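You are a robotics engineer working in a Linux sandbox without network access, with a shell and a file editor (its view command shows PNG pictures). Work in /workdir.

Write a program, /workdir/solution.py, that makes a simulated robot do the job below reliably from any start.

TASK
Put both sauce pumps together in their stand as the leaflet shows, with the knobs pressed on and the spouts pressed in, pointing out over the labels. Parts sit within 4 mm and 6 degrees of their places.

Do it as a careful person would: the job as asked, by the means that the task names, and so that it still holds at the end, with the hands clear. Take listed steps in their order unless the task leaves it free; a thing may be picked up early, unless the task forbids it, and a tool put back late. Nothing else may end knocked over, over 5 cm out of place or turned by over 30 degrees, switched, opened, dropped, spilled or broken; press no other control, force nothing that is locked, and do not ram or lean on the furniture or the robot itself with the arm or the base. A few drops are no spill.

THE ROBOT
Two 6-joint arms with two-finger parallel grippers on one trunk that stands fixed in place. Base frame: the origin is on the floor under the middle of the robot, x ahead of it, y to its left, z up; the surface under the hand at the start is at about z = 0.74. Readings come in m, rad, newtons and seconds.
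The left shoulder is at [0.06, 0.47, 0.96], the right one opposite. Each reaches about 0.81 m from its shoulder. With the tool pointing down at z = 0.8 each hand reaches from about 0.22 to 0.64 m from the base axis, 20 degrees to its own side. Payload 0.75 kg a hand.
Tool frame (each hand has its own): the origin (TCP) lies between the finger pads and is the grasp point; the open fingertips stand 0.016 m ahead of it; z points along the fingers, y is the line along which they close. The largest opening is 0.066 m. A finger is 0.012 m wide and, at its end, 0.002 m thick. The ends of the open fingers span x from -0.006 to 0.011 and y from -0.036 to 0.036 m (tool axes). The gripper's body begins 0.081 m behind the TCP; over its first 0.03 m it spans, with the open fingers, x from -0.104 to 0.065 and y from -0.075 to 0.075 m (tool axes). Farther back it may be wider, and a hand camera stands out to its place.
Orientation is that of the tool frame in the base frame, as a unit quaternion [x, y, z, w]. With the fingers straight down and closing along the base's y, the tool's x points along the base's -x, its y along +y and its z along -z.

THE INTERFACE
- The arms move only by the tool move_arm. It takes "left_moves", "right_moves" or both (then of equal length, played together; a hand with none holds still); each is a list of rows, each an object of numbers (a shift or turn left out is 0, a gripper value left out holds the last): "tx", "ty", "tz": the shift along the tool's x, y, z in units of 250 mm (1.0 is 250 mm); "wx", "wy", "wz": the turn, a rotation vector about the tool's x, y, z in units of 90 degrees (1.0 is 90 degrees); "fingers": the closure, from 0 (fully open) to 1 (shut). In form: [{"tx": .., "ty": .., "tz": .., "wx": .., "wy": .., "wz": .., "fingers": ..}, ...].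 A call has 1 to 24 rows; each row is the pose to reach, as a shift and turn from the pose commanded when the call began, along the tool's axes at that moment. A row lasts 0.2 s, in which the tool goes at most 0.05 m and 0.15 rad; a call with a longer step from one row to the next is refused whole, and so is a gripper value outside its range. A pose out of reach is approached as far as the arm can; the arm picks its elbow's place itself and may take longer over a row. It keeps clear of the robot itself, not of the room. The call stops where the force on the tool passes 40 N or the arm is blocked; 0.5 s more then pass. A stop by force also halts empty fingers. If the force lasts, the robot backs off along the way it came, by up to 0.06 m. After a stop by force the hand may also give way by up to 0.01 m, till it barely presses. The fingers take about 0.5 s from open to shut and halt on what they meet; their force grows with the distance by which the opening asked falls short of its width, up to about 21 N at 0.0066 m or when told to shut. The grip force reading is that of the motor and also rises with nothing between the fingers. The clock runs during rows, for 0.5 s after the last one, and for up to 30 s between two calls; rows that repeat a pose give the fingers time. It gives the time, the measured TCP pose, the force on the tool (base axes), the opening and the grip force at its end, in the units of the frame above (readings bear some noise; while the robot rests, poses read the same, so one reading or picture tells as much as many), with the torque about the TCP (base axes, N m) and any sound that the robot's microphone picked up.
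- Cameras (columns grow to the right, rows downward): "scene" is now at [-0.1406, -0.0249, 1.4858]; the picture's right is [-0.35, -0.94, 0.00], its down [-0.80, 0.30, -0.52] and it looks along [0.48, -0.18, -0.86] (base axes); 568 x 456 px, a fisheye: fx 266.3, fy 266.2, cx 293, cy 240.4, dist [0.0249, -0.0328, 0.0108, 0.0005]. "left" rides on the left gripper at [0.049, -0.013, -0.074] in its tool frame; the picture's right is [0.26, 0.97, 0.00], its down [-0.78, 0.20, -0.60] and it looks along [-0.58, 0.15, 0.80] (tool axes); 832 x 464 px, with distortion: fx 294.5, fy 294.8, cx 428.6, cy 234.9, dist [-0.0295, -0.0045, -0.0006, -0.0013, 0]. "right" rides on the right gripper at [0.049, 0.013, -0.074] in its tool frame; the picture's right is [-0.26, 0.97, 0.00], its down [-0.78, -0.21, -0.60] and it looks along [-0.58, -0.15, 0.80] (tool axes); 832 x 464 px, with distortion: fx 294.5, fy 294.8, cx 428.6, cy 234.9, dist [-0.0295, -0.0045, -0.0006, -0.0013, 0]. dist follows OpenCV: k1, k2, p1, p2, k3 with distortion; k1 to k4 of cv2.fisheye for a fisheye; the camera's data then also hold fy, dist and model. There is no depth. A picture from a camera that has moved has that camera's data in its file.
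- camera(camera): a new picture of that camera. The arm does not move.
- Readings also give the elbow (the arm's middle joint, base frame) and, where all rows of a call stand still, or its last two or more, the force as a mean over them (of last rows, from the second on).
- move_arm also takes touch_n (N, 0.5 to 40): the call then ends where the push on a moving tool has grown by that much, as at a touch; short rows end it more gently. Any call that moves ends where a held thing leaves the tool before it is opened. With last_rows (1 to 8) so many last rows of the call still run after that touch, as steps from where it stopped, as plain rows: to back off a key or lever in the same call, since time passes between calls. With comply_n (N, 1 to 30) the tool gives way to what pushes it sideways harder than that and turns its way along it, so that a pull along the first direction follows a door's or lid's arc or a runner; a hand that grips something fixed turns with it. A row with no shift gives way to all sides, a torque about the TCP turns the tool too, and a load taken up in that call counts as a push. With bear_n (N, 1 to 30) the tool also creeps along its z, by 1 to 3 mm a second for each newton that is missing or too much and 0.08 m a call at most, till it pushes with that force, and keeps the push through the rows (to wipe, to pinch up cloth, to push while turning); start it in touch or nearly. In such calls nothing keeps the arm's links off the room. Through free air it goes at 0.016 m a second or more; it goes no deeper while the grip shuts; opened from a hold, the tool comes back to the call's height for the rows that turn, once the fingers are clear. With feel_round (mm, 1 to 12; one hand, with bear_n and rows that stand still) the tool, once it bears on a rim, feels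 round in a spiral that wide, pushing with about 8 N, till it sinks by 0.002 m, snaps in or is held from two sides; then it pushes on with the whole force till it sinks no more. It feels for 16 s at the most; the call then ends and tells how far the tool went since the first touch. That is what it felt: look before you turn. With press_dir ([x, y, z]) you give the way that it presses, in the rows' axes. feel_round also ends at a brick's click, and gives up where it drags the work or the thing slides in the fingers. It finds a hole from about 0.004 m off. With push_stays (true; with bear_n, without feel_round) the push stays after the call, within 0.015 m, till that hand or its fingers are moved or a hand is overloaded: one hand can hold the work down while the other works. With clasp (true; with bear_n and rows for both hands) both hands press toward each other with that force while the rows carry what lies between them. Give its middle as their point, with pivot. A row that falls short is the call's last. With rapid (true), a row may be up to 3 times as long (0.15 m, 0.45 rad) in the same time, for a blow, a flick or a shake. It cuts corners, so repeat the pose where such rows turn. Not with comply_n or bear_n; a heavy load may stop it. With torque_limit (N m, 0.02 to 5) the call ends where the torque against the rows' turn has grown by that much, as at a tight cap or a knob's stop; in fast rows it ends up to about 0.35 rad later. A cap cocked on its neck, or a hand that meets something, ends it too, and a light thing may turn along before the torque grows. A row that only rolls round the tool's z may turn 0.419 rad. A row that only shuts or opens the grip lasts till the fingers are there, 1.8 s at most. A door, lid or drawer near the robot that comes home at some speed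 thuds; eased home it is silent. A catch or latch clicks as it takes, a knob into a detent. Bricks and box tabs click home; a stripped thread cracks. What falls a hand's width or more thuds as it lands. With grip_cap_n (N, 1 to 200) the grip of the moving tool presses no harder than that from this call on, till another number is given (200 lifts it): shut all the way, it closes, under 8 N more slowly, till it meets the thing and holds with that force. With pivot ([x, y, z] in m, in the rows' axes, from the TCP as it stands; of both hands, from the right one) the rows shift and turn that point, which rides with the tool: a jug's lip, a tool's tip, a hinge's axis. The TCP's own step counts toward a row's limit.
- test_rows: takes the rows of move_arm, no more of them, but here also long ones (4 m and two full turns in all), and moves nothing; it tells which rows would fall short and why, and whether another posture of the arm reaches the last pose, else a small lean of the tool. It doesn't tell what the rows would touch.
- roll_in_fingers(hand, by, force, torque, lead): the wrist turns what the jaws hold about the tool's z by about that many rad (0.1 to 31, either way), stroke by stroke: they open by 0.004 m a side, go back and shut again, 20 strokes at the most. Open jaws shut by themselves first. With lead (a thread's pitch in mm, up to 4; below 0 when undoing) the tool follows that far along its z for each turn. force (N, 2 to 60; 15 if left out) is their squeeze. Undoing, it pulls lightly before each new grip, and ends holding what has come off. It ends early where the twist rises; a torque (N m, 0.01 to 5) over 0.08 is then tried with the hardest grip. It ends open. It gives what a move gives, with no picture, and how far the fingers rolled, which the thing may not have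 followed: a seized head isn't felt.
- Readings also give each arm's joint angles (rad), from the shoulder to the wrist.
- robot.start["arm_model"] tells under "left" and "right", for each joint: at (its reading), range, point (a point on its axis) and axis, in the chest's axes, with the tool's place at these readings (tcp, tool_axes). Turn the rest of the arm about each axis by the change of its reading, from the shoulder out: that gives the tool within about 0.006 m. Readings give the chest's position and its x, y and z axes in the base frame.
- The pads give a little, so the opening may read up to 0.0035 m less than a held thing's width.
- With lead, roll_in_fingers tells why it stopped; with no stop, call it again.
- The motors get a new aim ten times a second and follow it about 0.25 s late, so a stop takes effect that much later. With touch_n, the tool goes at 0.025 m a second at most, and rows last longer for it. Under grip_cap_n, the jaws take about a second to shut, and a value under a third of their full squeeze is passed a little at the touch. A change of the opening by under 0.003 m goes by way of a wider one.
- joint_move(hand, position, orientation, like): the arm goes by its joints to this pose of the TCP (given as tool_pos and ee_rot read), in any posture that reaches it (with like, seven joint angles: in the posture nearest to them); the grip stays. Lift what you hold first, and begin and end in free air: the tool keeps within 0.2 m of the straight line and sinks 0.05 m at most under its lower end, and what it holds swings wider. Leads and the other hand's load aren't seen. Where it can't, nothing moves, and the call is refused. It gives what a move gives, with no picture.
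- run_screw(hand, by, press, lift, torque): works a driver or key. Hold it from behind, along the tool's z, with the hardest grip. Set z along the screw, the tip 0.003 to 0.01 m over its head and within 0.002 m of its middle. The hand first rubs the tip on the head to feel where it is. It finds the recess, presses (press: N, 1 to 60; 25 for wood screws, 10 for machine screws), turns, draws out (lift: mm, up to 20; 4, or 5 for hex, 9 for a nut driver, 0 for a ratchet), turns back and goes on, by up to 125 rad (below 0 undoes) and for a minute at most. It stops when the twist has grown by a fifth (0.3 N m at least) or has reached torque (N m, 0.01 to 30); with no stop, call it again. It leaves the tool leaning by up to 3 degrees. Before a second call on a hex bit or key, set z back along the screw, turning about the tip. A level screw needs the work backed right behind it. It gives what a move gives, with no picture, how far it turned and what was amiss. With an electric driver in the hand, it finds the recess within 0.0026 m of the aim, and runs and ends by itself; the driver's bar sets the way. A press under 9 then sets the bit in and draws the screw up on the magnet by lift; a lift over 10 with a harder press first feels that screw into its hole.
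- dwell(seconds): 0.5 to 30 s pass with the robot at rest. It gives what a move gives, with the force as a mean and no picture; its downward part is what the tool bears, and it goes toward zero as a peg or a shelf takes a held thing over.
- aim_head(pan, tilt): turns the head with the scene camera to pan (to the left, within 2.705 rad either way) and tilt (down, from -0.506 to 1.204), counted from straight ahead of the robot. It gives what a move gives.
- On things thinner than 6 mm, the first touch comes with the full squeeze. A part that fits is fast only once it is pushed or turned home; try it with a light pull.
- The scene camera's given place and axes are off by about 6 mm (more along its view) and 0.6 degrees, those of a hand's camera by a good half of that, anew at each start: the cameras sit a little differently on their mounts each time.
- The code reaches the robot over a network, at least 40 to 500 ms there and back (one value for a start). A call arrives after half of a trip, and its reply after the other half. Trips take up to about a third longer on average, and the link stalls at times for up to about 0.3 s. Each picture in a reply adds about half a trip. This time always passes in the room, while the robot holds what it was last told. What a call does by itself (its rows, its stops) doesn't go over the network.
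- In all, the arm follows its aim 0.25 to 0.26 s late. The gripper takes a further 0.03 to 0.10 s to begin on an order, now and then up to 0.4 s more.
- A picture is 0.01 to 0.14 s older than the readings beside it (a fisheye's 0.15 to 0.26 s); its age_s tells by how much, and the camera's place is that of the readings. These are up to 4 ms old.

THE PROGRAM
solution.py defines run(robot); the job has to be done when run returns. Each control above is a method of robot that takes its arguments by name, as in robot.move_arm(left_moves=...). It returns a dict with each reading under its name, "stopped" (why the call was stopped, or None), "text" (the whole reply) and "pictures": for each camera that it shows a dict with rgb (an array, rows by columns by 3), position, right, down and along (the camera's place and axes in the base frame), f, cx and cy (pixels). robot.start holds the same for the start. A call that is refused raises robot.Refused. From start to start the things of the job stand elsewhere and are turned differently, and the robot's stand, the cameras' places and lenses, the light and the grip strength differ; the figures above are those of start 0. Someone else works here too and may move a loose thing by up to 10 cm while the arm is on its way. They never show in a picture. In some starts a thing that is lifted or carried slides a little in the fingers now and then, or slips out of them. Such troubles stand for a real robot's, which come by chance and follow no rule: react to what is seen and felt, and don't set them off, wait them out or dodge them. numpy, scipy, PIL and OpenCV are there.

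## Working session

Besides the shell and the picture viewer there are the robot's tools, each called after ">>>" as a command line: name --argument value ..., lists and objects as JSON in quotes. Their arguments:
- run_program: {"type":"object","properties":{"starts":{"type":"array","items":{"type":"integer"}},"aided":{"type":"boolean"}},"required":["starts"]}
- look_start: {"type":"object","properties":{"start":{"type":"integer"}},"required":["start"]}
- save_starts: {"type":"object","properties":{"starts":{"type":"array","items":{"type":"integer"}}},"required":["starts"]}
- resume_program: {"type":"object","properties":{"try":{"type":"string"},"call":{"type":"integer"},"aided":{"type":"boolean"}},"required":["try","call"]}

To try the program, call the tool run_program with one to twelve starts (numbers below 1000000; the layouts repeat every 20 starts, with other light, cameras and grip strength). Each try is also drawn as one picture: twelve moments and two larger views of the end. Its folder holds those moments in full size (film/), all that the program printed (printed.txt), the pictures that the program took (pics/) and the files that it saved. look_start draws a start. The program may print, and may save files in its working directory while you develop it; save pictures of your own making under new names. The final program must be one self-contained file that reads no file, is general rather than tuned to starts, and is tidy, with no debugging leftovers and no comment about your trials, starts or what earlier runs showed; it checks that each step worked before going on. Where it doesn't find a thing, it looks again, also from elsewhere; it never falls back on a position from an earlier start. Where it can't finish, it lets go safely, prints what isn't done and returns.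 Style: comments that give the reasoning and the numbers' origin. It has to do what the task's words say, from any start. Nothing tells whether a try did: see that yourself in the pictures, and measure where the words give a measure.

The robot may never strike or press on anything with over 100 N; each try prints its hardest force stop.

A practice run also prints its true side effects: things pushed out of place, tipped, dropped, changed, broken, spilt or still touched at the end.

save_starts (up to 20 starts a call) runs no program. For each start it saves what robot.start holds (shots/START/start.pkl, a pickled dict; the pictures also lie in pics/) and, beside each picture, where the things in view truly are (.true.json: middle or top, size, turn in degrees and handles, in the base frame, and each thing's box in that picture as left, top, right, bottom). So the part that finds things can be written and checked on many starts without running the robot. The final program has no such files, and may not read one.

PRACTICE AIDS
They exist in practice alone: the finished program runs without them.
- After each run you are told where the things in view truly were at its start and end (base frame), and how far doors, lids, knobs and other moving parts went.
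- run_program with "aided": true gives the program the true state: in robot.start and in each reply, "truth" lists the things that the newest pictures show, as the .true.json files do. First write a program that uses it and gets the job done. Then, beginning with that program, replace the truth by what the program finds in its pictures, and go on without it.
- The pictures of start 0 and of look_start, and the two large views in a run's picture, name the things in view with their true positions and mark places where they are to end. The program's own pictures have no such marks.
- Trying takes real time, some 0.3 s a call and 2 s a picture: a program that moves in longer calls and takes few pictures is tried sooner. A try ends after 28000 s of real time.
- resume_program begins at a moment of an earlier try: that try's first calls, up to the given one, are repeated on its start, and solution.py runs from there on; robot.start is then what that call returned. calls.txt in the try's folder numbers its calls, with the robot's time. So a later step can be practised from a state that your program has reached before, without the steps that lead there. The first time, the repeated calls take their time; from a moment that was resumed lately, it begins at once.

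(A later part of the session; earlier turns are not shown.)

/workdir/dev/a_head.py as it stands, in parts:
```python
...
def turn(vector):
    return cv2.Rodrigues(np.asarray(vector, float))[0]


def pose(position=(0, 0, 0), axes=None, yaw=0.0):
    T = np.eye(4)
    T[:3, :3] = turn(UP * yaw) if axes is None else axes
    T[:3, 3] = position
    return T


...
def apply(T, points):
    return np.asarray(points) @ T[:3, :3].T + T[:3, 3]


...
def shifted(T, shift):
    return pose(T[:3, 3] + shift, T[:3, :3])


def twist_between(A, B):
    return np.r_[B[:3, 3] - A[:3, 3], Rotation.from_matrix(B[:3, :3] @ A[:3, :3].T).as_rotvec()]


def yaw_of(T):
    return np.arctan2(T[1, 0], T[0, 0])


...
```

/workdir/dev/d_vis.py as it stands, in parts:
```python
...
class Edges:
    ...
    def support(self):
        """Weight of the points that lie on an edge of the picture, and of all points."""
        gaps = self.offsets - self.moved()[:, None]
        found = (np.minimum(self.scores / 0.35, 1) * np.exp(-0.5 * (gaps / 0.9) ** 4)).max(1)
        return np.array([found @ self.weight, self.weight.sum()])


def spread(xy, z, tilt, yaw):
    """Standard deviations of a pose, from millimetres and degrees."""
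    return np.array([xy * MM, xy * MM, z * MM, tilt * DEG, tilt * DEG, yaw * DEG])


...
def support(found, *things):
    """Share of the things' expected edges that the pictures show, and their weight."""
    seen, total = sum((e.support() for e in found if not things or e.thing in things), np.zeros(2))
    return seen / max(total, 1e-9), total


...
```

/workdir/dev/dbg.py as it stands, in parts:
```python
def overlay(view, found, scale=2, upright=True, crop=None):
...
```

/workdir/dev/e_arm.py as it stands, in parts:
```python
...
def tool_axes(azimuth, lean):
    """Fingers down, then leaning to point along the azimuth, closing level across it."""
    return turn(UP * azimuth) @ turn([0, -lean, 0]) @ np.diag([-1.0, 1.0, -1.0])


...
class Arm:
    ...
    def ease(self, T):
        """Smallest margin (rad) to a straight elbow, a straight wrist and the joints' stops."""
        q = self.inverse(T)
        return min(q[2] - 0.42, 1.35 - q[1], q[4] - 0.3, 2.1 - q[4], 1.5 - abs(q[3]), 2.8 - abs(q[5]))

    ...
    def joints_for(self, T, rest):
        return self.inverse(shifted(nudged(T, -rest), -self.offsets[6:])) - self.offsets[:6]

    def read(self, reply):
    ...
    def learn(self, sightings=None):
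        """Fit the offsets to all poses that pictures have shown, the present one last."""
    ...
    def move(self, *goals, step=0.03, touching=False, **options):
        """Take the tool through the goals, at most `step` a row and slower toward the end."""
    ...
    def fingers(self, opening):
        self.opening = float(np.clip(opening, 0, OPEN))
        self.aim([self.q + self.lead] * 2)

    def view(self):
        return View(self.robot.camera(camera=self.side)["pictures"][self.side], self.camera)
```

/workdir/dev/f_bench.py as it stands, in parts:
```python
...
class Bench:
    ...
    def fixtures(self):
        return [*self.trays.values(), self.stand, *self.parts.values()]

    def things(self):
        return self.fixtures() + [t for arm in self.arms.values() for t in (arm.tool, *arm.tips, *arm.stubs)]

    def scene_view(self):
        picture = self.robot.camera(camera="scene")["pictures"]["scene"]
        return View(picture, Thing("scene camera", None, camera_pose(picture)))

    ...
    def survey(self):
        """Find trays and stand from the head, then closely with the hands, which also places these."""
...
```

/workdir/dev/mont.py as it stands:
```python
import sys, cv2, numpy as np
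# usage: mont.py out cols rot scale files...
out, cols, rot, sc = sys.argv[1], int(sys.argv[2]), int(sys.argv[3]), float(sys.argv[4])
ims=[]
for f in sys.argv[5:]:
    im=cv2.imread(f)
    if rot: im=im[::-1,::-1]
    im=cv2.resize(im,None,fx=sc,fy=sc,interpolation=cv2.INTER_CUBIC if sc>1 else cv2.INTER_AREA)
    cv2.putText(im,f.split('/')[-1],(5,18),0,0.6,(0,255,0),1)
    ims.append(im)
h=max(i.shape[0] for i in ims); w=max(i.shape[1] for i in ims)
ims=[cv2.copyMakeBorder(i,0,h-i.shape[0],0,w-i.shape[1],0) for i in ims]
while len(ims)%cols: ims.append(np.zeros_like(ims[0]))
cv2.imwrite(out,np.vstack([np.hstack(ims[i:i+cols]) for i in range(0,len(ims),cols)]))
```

View /workdir/start0/pics/000_scene.png

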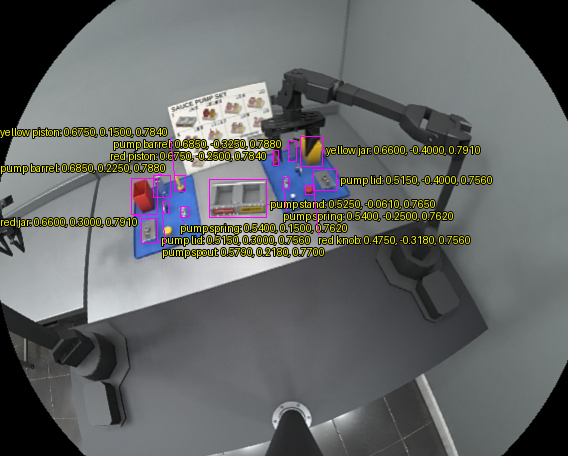

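```bash
cd /workdir; cat > dev/build.py <<'EOF'
"""build.py final | build.py dev [main.py]"""
import sys, glob, re, os
mode = sys.argv[1]
files = sorted(glob.glob('/workdir/dev/[a-z]_*.py'))
text = ''.join(open(f).read().rstrip('\n') + '\n\n\n' for f in files)
if mode == 'final':
    text = ''.join(l for l in text.splitlines(True) if not l.rstrip().endswith('# dev'))
    text = re.sub(r'\n{4,}', '\n\n\n', text).rstrip('\n') + '\n'
else:
    text += open('/workdir/dev/dbg.py').read() + open('/workdir/dev/hook.py').read()
    for extra in sys.argv[2:]:
        text += open(extra).read()
    text += '\n_run = run\ndef run(robot): hooked(_run, robot)\n'
open('/workdir/solution.py', 'w').write(text)
compile(text, 'solution.py', 'exec')
print(len(text.splitlines()), 'lines')
EOF
cat > dev/hook.py <<'EOF'

import pickle, time, os, traceback
np.set_printoptions(precision=2, suppress=True, linewidth=220)
LOG = []
CALLS = [0]
NOW = [0.0]
T0 = time.time()
class Logged:
    def __init__(s, robot): s._r = robot; s.start = robot.start; s.Refused = robot.Refused
    def __getattr__(s, name):
        if name.startswith('_'): raise AttributeError(name)
        f = getattr(s._r, name)
        def call(**k):
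            r = f(**k); CALLS[0] += 1
            NOW[0] = r.get('t', NOW[0])
            LOG.append((CALLS[0], name, k, {a: b for a, b in r.items() if a != 'pictures'}))
            return r
        return call
    def __getstate__(s): return {}
def note(*a):
    print(f'[{CALLS[0]} t={NOW[0]:.0f} r={time.time()-T0:.0f}]', *a, flush=True)
def tw(v): return np.r_[np.asarray(v[:3]) / MM, np.asarray(v[3:]) / DEG]
def show(tag, views, found):
    for i, v in enumerate(views):
        cv2.imwrite(f'o{CALLS[0]:04d}_{tag}_{i}.jpg'.replace(' ', '_'), overlay(v, found, 1.5), [cv2.IMWRITE_JPEG_QUALITY, 85])
def hooked(f, robot):
    try: f(Logged(robot))
    except Exception: print(traceback.format_exc())
    finally: pickle.dump(LOG, open('log.pkl', 'wb'))
EOF
cat > dev/t1.py <<'EOF'
def run(robot):
    try: note('can read', len(open('/workdir/dev/t1.py').read()))
    except Exception as e: note('cannot read', e)
    note(os.getcwd(), os.cpu_count(), time.time())
    b = Bench(robot)
    views, found = b.survey()
    show('survey', views, found)
    for s, a in b.arms.items(): note(s, a.offsets * 1000, a.lead * 1000)
    for t in b.fixtures(): note(t.name, t.at * 1000, round(yaw_of(t.T) / DEG, 1), np.array(support(found, t)))
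    # drag test
    S = b.stand.T
    side = 'left' if yaw_of(S) < 0 else 'right'
    a = b.arms[side]
    P = apply(S, [-0.03, 0, 0.035])
    az0 = np.arctan2(*(P - a.shoulder)[1::-1])
    best = None
    for lean in np.arange(0, 70, 2) * DEG:
        for mis in np.arange(0, 31, 5) * DEG:
            for sg in (1, -1):
                R = turn(UP * yaw_of(S)) @ tool_axes(0, 0)
                ax = turn(UP * (yaw_of(S) + sg * mis)) @ [0, -1, 0]
                R = turn(ax * lean) @ R
                T = pose(P, R)
                if a.ease(T) > 0 and a.ease(shifted(T, UP * 0.05)) > 0:
                    c = lean + 2 * abs(np.arcsin(R[2, 1]))
                    if best is None or c < best[0]: best = (c, lean, sg * mis, T)
    note(side, np.array(best[:3]) / DEG)
    T = best[3]
    a.move(shifted(T, UP * 0.1 - T[:3, 2] * 0.03), shifted(T, UP * 0.05))
    for k in range(2):
        v = a.view()
        T0_ = a.tool.T
        found, sd = fit([v], [b.stand] + list(b.trays.values()), b.things(), {a.tool: spread(4, 4, 1, 1), b.stand: spread(2, 0.01, 0.01, 0.5)}, (14, 6, 3))
        show('drag', [v], found); note('corr', tw(twist_between(T0_, a.tool.T)), support(found))
        a.learn()
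        T = b.stand.T @ inv(S) @ best[3]
        a.move(T)
        note('err', tw(twist_between(T, a.tool.T)))
    a.fingers(0)
    note('gap', a.gap, a.reply[side + '_ft_force'])
    goal = a.tool.T
    for k in range(1, 13):
        q = a.joints_for(shifted(goal, [-0.012 * k, 0, 0]), a.rest)
        try: a.aim([q, q])
        except Trouble as e: note(e); break
        note(k, tw(twist_between(goal, a.tool.T)), a.reply[side + '_ft_force'], a.reply[side + '_moment'], a.lead * 1000, a.gap)
    a.aim([a.q, a.q]); note(a.reply[side + '_ft_force'])
    a.fingers(OPEN)
    a.move(shifted(a.tool.T, UP * 0.1))
    b.scene_view()
EOF
python dev/build.py dev dev/t1.py
```

```text
951 lines
```

>>> run_program --starts '[0,1,2]'

```text
start 0: the program ran to its end; ended at 70 s after 36 calls; force stops 0; side effects: none; picture: runs/007_start0/film.png
truly, at the start (base frame, m): pump stand middle [0.525, -0.061, 0.765], turned -106.0 degrees; red jar middle [0.66, 0.3, 0.791], turned -90.0 degrees; pump barrel middle [0.685, 0.225, 0.788], turned -90.0 degrees; valve ball middle [0.465, 0.15, 0.762], turned -90.0 degrees; pump spring middle [0.54, 0.15, 0.762], turned -90.0 degrees; red piston middle [0.675, -0.25, 0.784], turned -90.0 degrees; pump lid middle [0.515, 0.3, 0.756], turned -90.0 degrees; yellow jar middle [0.66, -0.4, 0.791], turned -90.0 degrees; pump barrel middle [0.685, -0.325, 0.788], turned -90.0 degrees; valve ball middle [0.465, -0.25, 0.762], turned -90.0 degrees; pump spring middle [0.54, -0.25, 0.762], turned -90.0 degrees; yellow piston middle [0.675, 0.15, 0.784], turned -90.0 degrees; pump lid middle [0.515, -0.4, 0.756], turned -90.0 degrees; pump spout middle [0.579, 0.218, 0.77], turned -90.0 degrees; red knob middle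 [0.475, -0.318, 0.756], turned -90.0 degrees; pump spout middle [0.579, -0.318, 0.77], turned -90.0 degrees
truly, at the end (base frame, m): pump stand middle [0.435, -0.033, 0.765], turned -101.0 degrees; red jar middle [0.66, 0.3, 0.791], turned -90.0 degrees; pump barrel middle [0.685, 0.225, 0.788], turned -90.0 degrees; valve ball middle [0.465, 0.15, 0.762], turned -90.0 degrees; pump spring middle [0.54, 0.15, 0.762], turned -90.0 degrees; red piston middle [0.675, -0.25, 0.784], turned -90.0 degrees; yellow jar middle [0.66, -0.4, 0.791], turned -90.0 degrees; pump barrel middle [0.685, -0.325, 0.788], turned -90.0 degrees; valve ball middle [0.465, -0.25, 0.762], turned -90.0 degrees; pump spring middle [0.54, -0.25, 0.762], turned -90.0 degrees; yellow piston middle [0.675, 0.15, 0.784], turned -90.0 degrees; pump lid middle [0.515, -0.4, 0.756], turned -90.0 degrees; pump spout middle [0.579, 0.218, 0.77], turned -90.0 degrees; red knob middle [0.475, -0.318, 0.756], turned -90.0 degrees; pump spout middle [0.579, -0.318, 0.77], turned -90.0 degrees; yellow knob middle [0.475, 0.218, 0.756], turned -90.0 degrees
 0.6  60.75]
[14 t=35 r=51] spout of the yellow pump [ 580.36 -314.34  746.  ] -0.1 [ 0.52 62.8 ]
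[14 t=35 r=51] knob of the red pump [ 454.86 -314.15  744.  ] -0.1 [  0.8  125.75]
[14 t=35 r=51] knob of the yellow pump [456.14 222.72 744.  ] -0.3 [  0.71 125.4 ]
[14 t=35 r=52] left [30. 30.  0.]
[16 t=46 r=60] corr [ 2.75  1.67 -1.38  0.38  0.14  1.01] (np.float64(0.6286610341605889), np.float64(304.9))
[17 t=48 r=62] err [ 4.75  1.54  8.2  -0.25 -1.08  0.13]
[18 t=48 r=64] corr [-0.76  1.47 -0.21 -0.28 -0.07 -0.36] (np.float64(0.5664806765764665), np.float64(204.2))
[19 t=50 r=66] err [ 4.86  1.68  6.82 -0.17 -0.48 -0.19]
[20 t=52 r=68] gap 0.0418 [0.1, 3.2, 6.6]
[21 t=53 r=70] 1 [-3.62  2.21  0.23 -0.17 -0.59  0.02] [15.0, -14.9, 3.7] [0.74, 0.64, 0.0] [-11.85 -11.64  20.58  -2.83   3.19 -11.17] 0.0421
[22 t=54 r=72] 2 [-9.14  6.12  0.4  -0.04 -0.51  0.13] [17.0, -14.4, 4.4] [0.74, 0.55, -0.08] [-24.67 -14.27  27.18   3.28   1.36 -26.56] 0.0417
[23 t=55 r=73] 3 [-15.53   9.9    0.45  -0.    -0.63   0.48] [17.7, -14.6, 4.2] [0.65, 0.61, -0.08] [-35.25 -12.68  23.47   1.3    5.49 -29.18] 0.0417
[24 t=56 r=75] 4 [-22.31  13.48   0.74   0.06  -0.68   1.6 ] [17.2, -13.5, 2.3] [0.39, 0.18, -0.11] [-43.75 -15.49  29.96  -3.34  -3.04 -18.56] 0.0417
[25 t=57 r=76] 5 [-29.1   16.53   0.43   0.02  -0.7    1.84] [18.4, -12.0, 3.2] [0.45, 0.48, -0.14] [-54.43 -14.51  26.64  -2.43   2.51 -23.81] 0.0417
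[26 t=58 r=78] 6 [-35.84  19.23   0.8   -0.01  -0.74   2.46] [19.0, -10.7, 3.7] [0.6, 0.63, -0.03] [-64.06 -15.46  29.54  -3.31   0.86 -22.6 ] 0.0417
[27 t=59 r=80] 7 [-43.27  21.06   0.87   0.02  -0.77   2.89] [19.4, -9.9, 2.8] [0.38, 0.43, -0.17] [-72.36 -17.54  33.87  -3.19  -1.23 -24.65] 0.0417
[28 t=60 r=82] 8 [-51.86  23.71   1.05  -0.06  -0.68   3.75] [19.5, -9.6, 2.6] [0.52, 0.48, -0.01] [-79.77 -14.97  29.75  -4.24  -2.5  -15.95] 0.0417
[29 t=61 r=83] 9 [-60.38  25.44   1.22  -0.02  -0.74   4.06] [16.8, -4.4, 1.5] [0.08, 0.12, -0.2] [-86.7  -13.55  27.17  -6.26  -1.49 -15.99] 0.0417
[30 t=62 r=84] 10 [-69.29  26.13   1.39   0.01  -0.69   4.5 ] [15.9, -4.8, -0.1] [0.68, 0.13, -0.19] [-92.49 -15.04  31.18  -4.75  -5.25 -16.55] 0.0417
[31 t=63 r=86] 11 [-78.11  26.54   1.24   0.08  -0.62   4.85] [18.5, -2.8, 2.6] [0.08, -0.03, -0.15] [-98.57 -17.65  36.49  -1.89  -8.87 -20.21] 0.0417
[32 t=64 r=88] 12 [-91.14  26.49   1.36   0.21  -0.48   5.32] [15.4, -1.1, 5.7] [0.06, 0.03, -0.07] [-97.36 -15.25  33.24  -1.1  -15.1  -13.15] 0.0417
[33 t=66 r=90] [0.2, 6.7, 3.8]

start 1: the program ran to its end; ended at 65 s after 36 calls; force stops 0; side effects: none; picture: runs/007_start1/film.png
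truly, at the start (base frame, m): pump stand middle [0.546, -0.052, 0.765], turned -85.0 degrees; red jar middle [0.645, 0.307, 0.791], turned -87.0 degrees; pump barrel middle [0.674, 0.234, 0.788], turned -87.0 degrees; valve ball middle [0.459, 0.146, 0.762], turned -87.0 degrees; pump spring middle [0.534, 0.151, 0.762], turned -87.0 degrees; red piston middle [0.661, -0.256, 0.784], turned -89.0 degrees; pump lid middle [0.5, 0.299, 0.756], turned -87.0 degrees; yellow jar middle [0.65, -0.407, 0.791], turned -89.0 degrees; pump barrel middle [0.673, -0.331, 0.788], turned -89.0 degrees; valve ball middle [0.451, -0.261, 0.762], turned -89.0 degrees; pump spring middle [0.526, -0.259, 0.762], turned -89.0 degrees; yellow piston middle [0.669, 0.159, 0.784], turned -87.0 degrees; pump lid middle [0.505, -0.41, 0.756], turned -89.0 degrees; pump spout middle [0.569, 0.221, 0.77], turned -87.0 degrees; red knob middle [0.463, -0.329, 0.756], turned -89.0 degrees; pump spout middle [0.567, -0.326, 0.77], turned -89.0 degrees
truly, at the end (base frame, m): pump stand middle [0.441, -0.078, 0.765], turned -90.0 degrees; red jar middle [0.645, 0.307, 0.791], turned -87.0 degrees; pump barrel middle [0.674, 0.234, 0.788], turned -87.0 degrees; valve ball middle [0.459, 0.146, 0.762], turned -87.0 degrees; pump spring middle [0.534, 0.151, 0.762], turned -87.0 degrees; red piston middle [0.661, -0.256, 0.784], turned -89.0 degrees; pump lid middle [0.5, 0.299, 0.756], turned -87.0 degrees; yellow jar middle [0.65, -0.407, 0.791], turned -89.0 degrees; valve ball middle [0.451, -0.261, 0.762], turned -89.0 degrees; pump spring middle [0.526, -0.259, 0.762], turned -89.0 degrees; yellow piston middle [0.669, 0.159, 0.784], turned -87.0 degrees; pump lid middle [0.505, -0.41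, 0.756], turned -89.0 degrees; pump spout middle [0.569, 0.221, 0.77], turned -87.0 degrees; red knob middle [0.463, -0.329, 0.756], turned -89.0 degrees; yellow knob middle [0.465, 0.215, 0.756], turned -87.0 degrees; sauce pump set parts tray middle [0.564, 0.233, 0.762], turned -87.0 degrees
.17 238.13 746.  ] 3.6 [ 0.67 63.15]
[14 t=34 r=54] spout of the yellow pump [ 587.93 -311.    746.  ] 1.6 [ 0.64 58.8 ]
[14 t=34 r=54] knob of the red pump [ 462.48 -314.46  744.  ] 1.6 [  0.88 125.35]
[14 t=34 r=54] knob of the yellow pump [461.91 230.32 744.  ] 3.6 [ 0.73 99.75]
[14 t=34 r=54] right [14. 14.  0.]
[16 t=44 r=62] corr [ 1.82  2.97  2.71 -0.04  0.34 -0.25] (np.float64(0.70487026014839), np.float64(295.65))
[17 t=46 r=64] err [ 0.02  2.6   4.65  0.4  -0.09  0.27]
[18 t=46 r=66] corr [-0.23 -0.05  0.17  0.17  0.15  0.11] (np.float64(0.6578808282450802), np.float64(220.45))
[19 t=48 r=68] err [ 2.23 -0.15  1.24  0.15 -0.44  0.11]
[20 t=49 r=69] gap 0.0416 [-2.0, -3.9, 3.4]
[21 t=50 r=71] 1 [-4.53 -2.14  0.12  0.13 -0.61  0.61] [14.9, 12.7, -1.3] [-0.59, 0.75, 0.04] [10.76 -7.63 13.75  2.99  6.47 19.99] 0.0417
[22 t=51 r=73] 2 [-11.4   -6.16   0.28   0.15  -0.75  -0.04] [15.4, 11.4, -2.8] [-0.28, 0.41, 0.02] [21.23 -9.   16.56  5.24  6.62 17.97] 0.0417
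[23 t=52 r=74] 3 [-19.28 -10.11   0.33   0.08  -0.89  -0.94] [13.6, 8.9, -2.4] [-0.26, 0.12, -0.05] [29.89 -8.9  16.07 10.29  6.01  8.64] 0.0417
[24 t=52 r=76] 4 [-26.59 -12.9    0.3   -0.05  -0.91  -1.24] [16.0, 9.8, -3.3] [-0.21, 0.29, 0.09] [ 39.17 -13.27  24.65  11.19   1.04  13.17] 0.0417
[25 t=54 r=77] 5 [-35.48 -16.23   0.37  -0.04  -0.92  -1.88] [17.1, 9.4, -1.7] [-0.29, 0.33, -0.03] [ 47.51 -10.94  20.16  12.5    2.62   8.95] 0.0417
[26 t=54 r=79] 6 [-44.58 -18.58   0.63  -0.13  -1.06  -2.64] [16.4, 7.8, -1.7] [-0.31, 0.38, -0.11] [ 53.37 -10.63  19.98  17.91   0.69  -1.24] 0.0417
[27 t=55 r=80] 7 [-54.35 -20.72   0.41  -0.09  -1.09  -2.46] [16.3, 6.2, -2.1] [-0.43, 0.33, -0.02] [60.31 -7.44 12.6  17.59  7.43  7.39] 0.0417
[28 t=56 r=82] 8 [-63.76 -21.85   0.48  -0.08  -1.13  -3.07] [16.8, 6.8, -0.6] [-0.39, 0.61, 0.02] [65.61 -8.77 15.37 19.5   5.03  0.91] 0.0417
[29 t=57 r=83] 9 [-72.78 -23.26   0.36  -0.04  -1.13  -3.92] [16.9, 4.2, -2.4] [0.04, -0.02, 0.01] [ 72.08 -10.65  18.61  20.81   2.11  -8.04] 0.0417
[30 t=58 r=85] 10 [-82.36 -24.17   0.35  -0.01  -1.16  -3.61] [16.2, 3.1, -2.5] [-0.29, -0.25, -0.16] [78.4  -9.59 16.27 20.01  6.3   3.18] 0.0417
[31 t=59 r=86] 11 [-93.12 -24.36   0.75  -0.18  -0.95  -3.65] [14.9, 1.6, -2.2] [-0.16, -0.14, -0.04] [ 82.23 -10.27  20.01  16.5   -0.34   9.74] 0.0417
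[32 t=60 r=87] 12 [-104.94  -24.89    0.74   -0.17   -0.87   -4.26] [15.7, 0.1, -0.6] [-0.2, -0.01, -0.11] [84.27 -8.33 16.41 16.72 -1.69  0.78] 0.0417
[33 t=61 r=89] [1.7, 0.4, -6.2]

start 2: the program ran to its end; ended at 74 s after 36 calls; force stops 0; side effects: none; picture: runs/007_start2/film.png
truly, at the start (base frame, m): pump stand middle [0.557, -0.049, 0.765], turned -79.0 degrees; red jar middle [0.66, 0.3, 0.791], turned -90.0 degrees; pump barrel middle [0.685, 0.225, 0.788], turned -90.0 degrees; valve ball middle [0.465, 0.15, 0.762], turned -90.0 degrees; pump spring middle [0.54, 0.15, 0.762], turned -90.0 degrees; red piston middle [0.618, -0.238, 0.784], turned -84.0 degrees; pump lid middle [0.515, 0.3, 0.756], turned -90.0 degrees; yellow jar middle [0.618, -0.389, 0.791], turned -84.0 degrees; pump barrel middle [0.635, -0.312, 0.788], turned -84.0 degrees; valve ball middle [0.409, -0.26, 0.762], turned -84.0 degrees; pump spring middle [0.483, -0.252, 0.762], turned -84.0 degrees; yellow piston middle [0.675, 0.15, 0.784], turned -90.0 degrees; pump lid middle [0.474, -0.404, 0.756], turned -84.0 degrees; pump spout middle [0.579, 0.218, 0.77], turned -90.0 degrees; red knob middle [0.426, -0.327, 0.756], turned -84.0 degrees; pump spout middle [0.529, -0.316, 0.77], turned -84.0 degrees
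truly, at the end (base frame, m): pump stand middle [0.452, -0.076, 0.765], turned -83.0 degrees; red jar middle [0.66, 0.3, 0.791], turned -90.0 degrees; pump barrel middle [0.685, 0.225, 0.788], turned -90.0 degrees; valve ball middle [0.465, 0.15, 0.762], turned -90.0 degrees; pump spring middle [0.54, 0.15, 0.762], turned -90.0 degrees; pump lid middle [0.515, 0.3, 0.756], turned -90.0 degrees; yellow jar middle [0.618, -0.389, 0.791], turned -84.0 degrees; pump barrel middle [0.635, -0.312, 0.788], turned -84.0 degrees; valve ball middle [0.409, -0.26, 0.762], turned -84.0 degrees; pump spring middle [0.483, -0.252, 0.762], turned -84.0 degrees; yellow piston middle [0.675, 0.15, 0.784], turned -90.0 degrees; pump lid middle [0.474, -0.404, 0.756], turned -84.0 degrees; red knob middle [0.426, -0.327, 0.756], turned -84.0 degrees; pump spout middle [0.529, -0.316, 0.77], turned -84.0 degrees; yellow knob middle [0.475, 0.218, 0.756], turned -90.0 degrees; sauce pump set parts tray middle [0.526, -0.328, 0.762], turned -84.0 degrees
4 t=38 r=56] spout of the yellow pump [ 557.4  -321.27  746.  ] 6.2 [ 0.52 78.8 ]
[14 t=38 r=56] knob of the red pump [ 432.62 -334.74  744.  ] 6.2 [  0.89 120.35]
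[14 t=38 r=56] knob of the yellow pump [480.31 211.59 744.  ] 0.1 [  0.76 102.15]
[14 t=38 r=56] right [14. 14.  0.]
[16 t=48 r=66] corr [ 3.43  1.53  0.62 -0.02  0.04 -0.71] (np.float64(0.607196062973518), np.float64(351.75))
[17 t=51 r=68] err [ 2.65  1.74  5.24  0.62 -0.76  0.  ]
[18 t=51 r=70] corr [-0.24  0.9  -0.13  0.1   0.11 -0.16] (np.float64(0.6830650590302311), np.float64(242.89999999999998))
[19 t=53 r=72] err [ 1.85 -0.64  1.28 -0.01 -0.36  0.1 ]
[20 t=54 r=73] gap 0.0417 [2.8, 1.7, 3.6]
[21 t=56 r=75] 1 [-3.71 -1.05  0.19  0.26 -0.57  1.07] [16.4, 12.6, -1.1] [-0.69, 0.71, 0.19] [ 11.46 -15.6   30.13  -3.42   0.09  32.15] 0.0418
[22 t=57 r=77] 2 [-11.43  -5.67   0.25   0.23  -0.68   0.5 ] [16.6, 11.8, -2.1] [-0.57, 0.56, 0.12] [ 21.43 -12.95  24.61  -1.1    3.97  30.87] 0.0418
[23 t=58 r=78] 3 [-18.85  -9.29   0.5    0.2   -0.78  -0.08] [17.0, 9.6, -2.4] [-0.45, 0.51, 0.13] [ 30.81 -14.24  27.76   1.09   3.04  29.56] 0.0418
[24 t=59 r=80] 4 [-27.48 -12.9    0.35   0.32  -0.86  -0.88] [18.0, 9.6, -1.7] [-0.6, 0.68, 0.13] [ 39.4  -11.55  21.46   2.87   8.16  22.41] 0.0418
[25 t=60 r=82] 5 [-36.4  -15.61   0.3    0.19  -0.86  -1.58] [16.7, 8.7, -3.0] [-0.27, 0.19, 0.02] [ 46.07 -13.06  24.33   6.16   4.11  15.78] 0.0418
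[26 t=62 r=84] 6 [-46.93 -18.32   0.55   0.13  -0.86  -1.93] [16.4, 6.4, -1.8] [-0.33, 0.2, 0.04] [51.63 -8.4  15.92  8.01  6.71 13.69] 0.0418
[27 t=63 r=85] 7 [-55.16 -20.03   0.51   0.09  -0.96  -2.39] [16.4, 4.7, -1.7] [-0.33, 0.25, 0.02] [ 58.6  -11.62  21.83  10.73   4.32  11.42] 0.0418
[28 t=64 r=87] 8 [-63.88 -21.45   0.66   0.13  -0.94  -2.62] [17.2, 5.6, -3.2] [-0.23, 0.09, -0.01] [ 66.01 -13.29  25.8    9.09   2.77  15.82] 0.0418
[29 t=65 r=89] 9 [-74.62 -22.95   0.91   0.09  -1.04  -3.09] [17.4, 5.0, -2.0] [-0.26, 0.24, -0.01] [ 69.62 -10.16  20.14  13.64   4.68   8.16] 0.0418
[30 t=66 r=90] 10 [-83.54 -23.87   1.17   0.14  -1.03  -3.42] [16.2, 2.9, -2.7] [-0.17, 0.04, -0.02] [ 76.36 -11.7   24.23  12.58   2.75   9.76] 0.0418
[31 t=68 r=93] 11 [-94.88 -24.37   1.02   0.2   -1.01  -3.76] [15.8, 3.9, -1.9] [-0.33, 0.26, -0.11] [79.17 -9.91 20.09 13.44  4.79  5.43] 0.0418
[32 t=69 r=95] 12 [-105.42  -24.57    1.27    0.05   -1.12   -4.24] [15.4, 1.4, -2.9] [-0.24, -0.17, -0.14] [ 81.16 -10.68  22.3   19.13   0.49  -3.84] 0.0418
[33 t=70 r=96] [0.5, -0.7, -4.7]
```

```bash
cd /workdir; head -30 runs/007_start0/printed.txt; head -8 runs/007_start1/printed.txt; head -8 runs/007_start2/printed.txt; ls runs/007_start0; python dev/mont.py m1.png 2 0 0.7 runs/007_start0/o*.jpg
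```

```text
[0 t=0 r=0] can read 2284
[0 t=0 r=0] /workdir/runs/007_start0 2 1797880195.2874572
[14 t=35 r=51] left [-41.93  -9.04  20.72  92.37  17.22  59.65  -7.78   1.95  -0.72] [  2.7 -15.5  10.   -3.    4.5   3. ]
[14 t=35 r=51] right [ -3.13 -19.86  20.83  59.4   17.67 -24.92  -7.5   -1.    -1.73] [ -2.7 -15.5  10.    3.    4.5  -3. ]
[14 t=35 r=51] left tray [556.17 229.26 744.  ] -0.3 [  0.82 922.9 ]
[14 t=35 r=51] right tray [ 554.85 -321.3   744.  ] -0.1 [   0.8  1018.15]
[14 t=35 r=51] stand [505.29 -57.27 740.  ] -16.5 [   0.69 1086.9 ]
[14 t=35 r=51] jar of the red pump [641.51 303.88 744.  ] -0.3 [  0.79 215.2 ]
[14 t=35 r=51] jar of the yellow pump [ 639.73 -396.42  744.  ] -0.1 [  0.85 213.5 ]
[14 t=35 r=51] barrel of the red pump [666.17 228.76 744.  ] -0.3 [ 0.42 90.5 ]
[14 t=35 r=51] barrel of the yellow pump [ 664.85 -321.46  744.  ] -0.1 [ 0.46 90.5 ]
[14 t=35 r=51] ball of the red pump [445.83 154.76 754.01] -0.3 [ 0.95 17.  ]
[14 t=35 r=51] ball of the yellow pump [ 444.96 -246.13  754.  ] -0.1 [ 0.94 16.  ]
[14 t=35 r=51] spring of the red pump [520.83 154.42 744.  ] -0.3 [ 0.51 52.3 ]
[14 t=35 r=51] spring of the yellow pump [ 519.96 -246.24  744.  ] -0.1 [ 0.49 85.5 ]
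[14 t=35 r=51] piston of the red pump [ 654.96 -246.45  744.  ] -0.1 [ 0.8 96. ]
[14 t=35 r=51] piston of the yellow pump [655.83 153.81 744.  ] -0.3 [ 0.83 95.9 ]
[14 t=35 r=51] lid of the red pump [496.51 304.54 744.  ] -0.3 [  0.63 257.1 ]
[14 t=35 r=51] lid of the yellow pump [ 494.73 -396.21  744.  ] -0.1 [  0.67 257.6 ]
[14 t=35 r=51] spout of the red pump [581.64 222.15 746.  ] -0.3 [ 0.6  60.75]
[14 t=35 r=51] spout of the yellow pump [ 580.36 -314.34  746.  ] -0.1 [ 0.52 62.8 ]
[14 t=35 r=51] knob of the red pump [ 454.86 -314.15  744.  ] -0.1 [  0.8  125.75]
[14 t=35 r=51] knob of the yellow pump [456.14 222.72 744.  ] -0.3 [  0.71 125.4 ]
[14 t=35 r=52] left [30. 30.  0.]
[16 t=46 r=60] corr [ 2.75  1.67 -1.38  0.38  0.14  1.01] (np.float64(0.6286610341605889), np.float64(304.9))
[17 t=48 r=62] err [ 4.75  1.54  8.2  -0.25 -1.08  0.13]
[18 t=48 r=64] corr [-0.76  1.47 -0.21 -0.28 -0.07 -0.36] (np.float64(0.5664806765764665), np.float64(204.2))
[19 t=50 r=66] err [ 4.86  1.68  6.82 -0.17 -0.48 -0.19]
[20 t=52 r=68] gap 0.0418 [0.1, 3.2, 6.6]
[21 t=53 r=70] 1 [-3.62  2.21  0.23 -0.17 -0.59  0.02] [15.0, -14.9, 3.7] [0.74, 0.64, 0.0] [-11.85 -11.64  20.58  -2.83   3.19 -11.17] 0.0421
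[0 t=0 r=0] can read 2284
[0 t=0 r=0] /workdir/runs/007_start1 2 1797880193.8844738
[14 t=34 r=54] left [ 14.86 -14.45  16.81 -23.31 -15.28  33.05  -4.54  11.75  -2.23] [  2.7 -15.5  10.   -3.    4.5   3. ]
[14 t=34 r=54] right [ -1.78   9.47 -12.36  38.75  17.87 -22.36   2.27   7.3    0.74] [ -2.7 -15.5  10.    3.    4.5  -3. ]
[14 t=34 r=54] left tray [561.29 243.53 744.  ] 3.6 [  0.87 989.9 ]
[14 t=34 r=54] right tray [ 562.63 -318.7   744.  ] 1.6 [  0.82 875.35]
[14 t=34 r=54] stand [544.78 -36.41 740.  ] 4.9 [   0.75 1056.85]
[14 t=34 r=54] jar of the red pump [641.46 323.67 744.  ] 3.6 [  0.84 215.2 ]
[0 t=0 r=0] can read 2284
[0 t=0 r=0] /workdir/runs/007_start2 2 1797880194.7858193
[14 t=38 r=56] left [  9.79   9.59 -11.73 -10.87  37.61 -17.8    7.41  -7.45   1.71] [  2.7 -15.5  10.   -3.    4.5   3. ]
[14 t=38 r=56] right [ -3.09   4.83  -5.8   -2.84 -10.88 -36.01   2.4   -6.5    0.15] [ -2.7 -15.5  10.    3.    4.5  -3. ]
[14 t=38 r=56] left tray [580.3  218.77 744.  ] 0.1 [  0.84 876.55]
[14 t=38 r=56] right tray [ 532.79 -330.97  744.  ] 6.2 [  0.84 821.6 ]
[14 t=38 r=56] stand [563.16 -55.5  740.  ] 11.7 [  0.68 959.25]
[14 t=38 r=56] jar of the red pump [665.16 293.93 744.  ] 0.1 [  0.84 198.  ]
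calls.txt
film
film.png
log.pkl
o0014_survey_0.jpg
o0014_survey_1.jpg
o0014_survey_2.jpg
o0014_survey_3.jpg
o0014_survey_4.jpg
o0016_drag_0.jpg
o0018_drag_0.jpg
pics
printed.txt
solution.py
```

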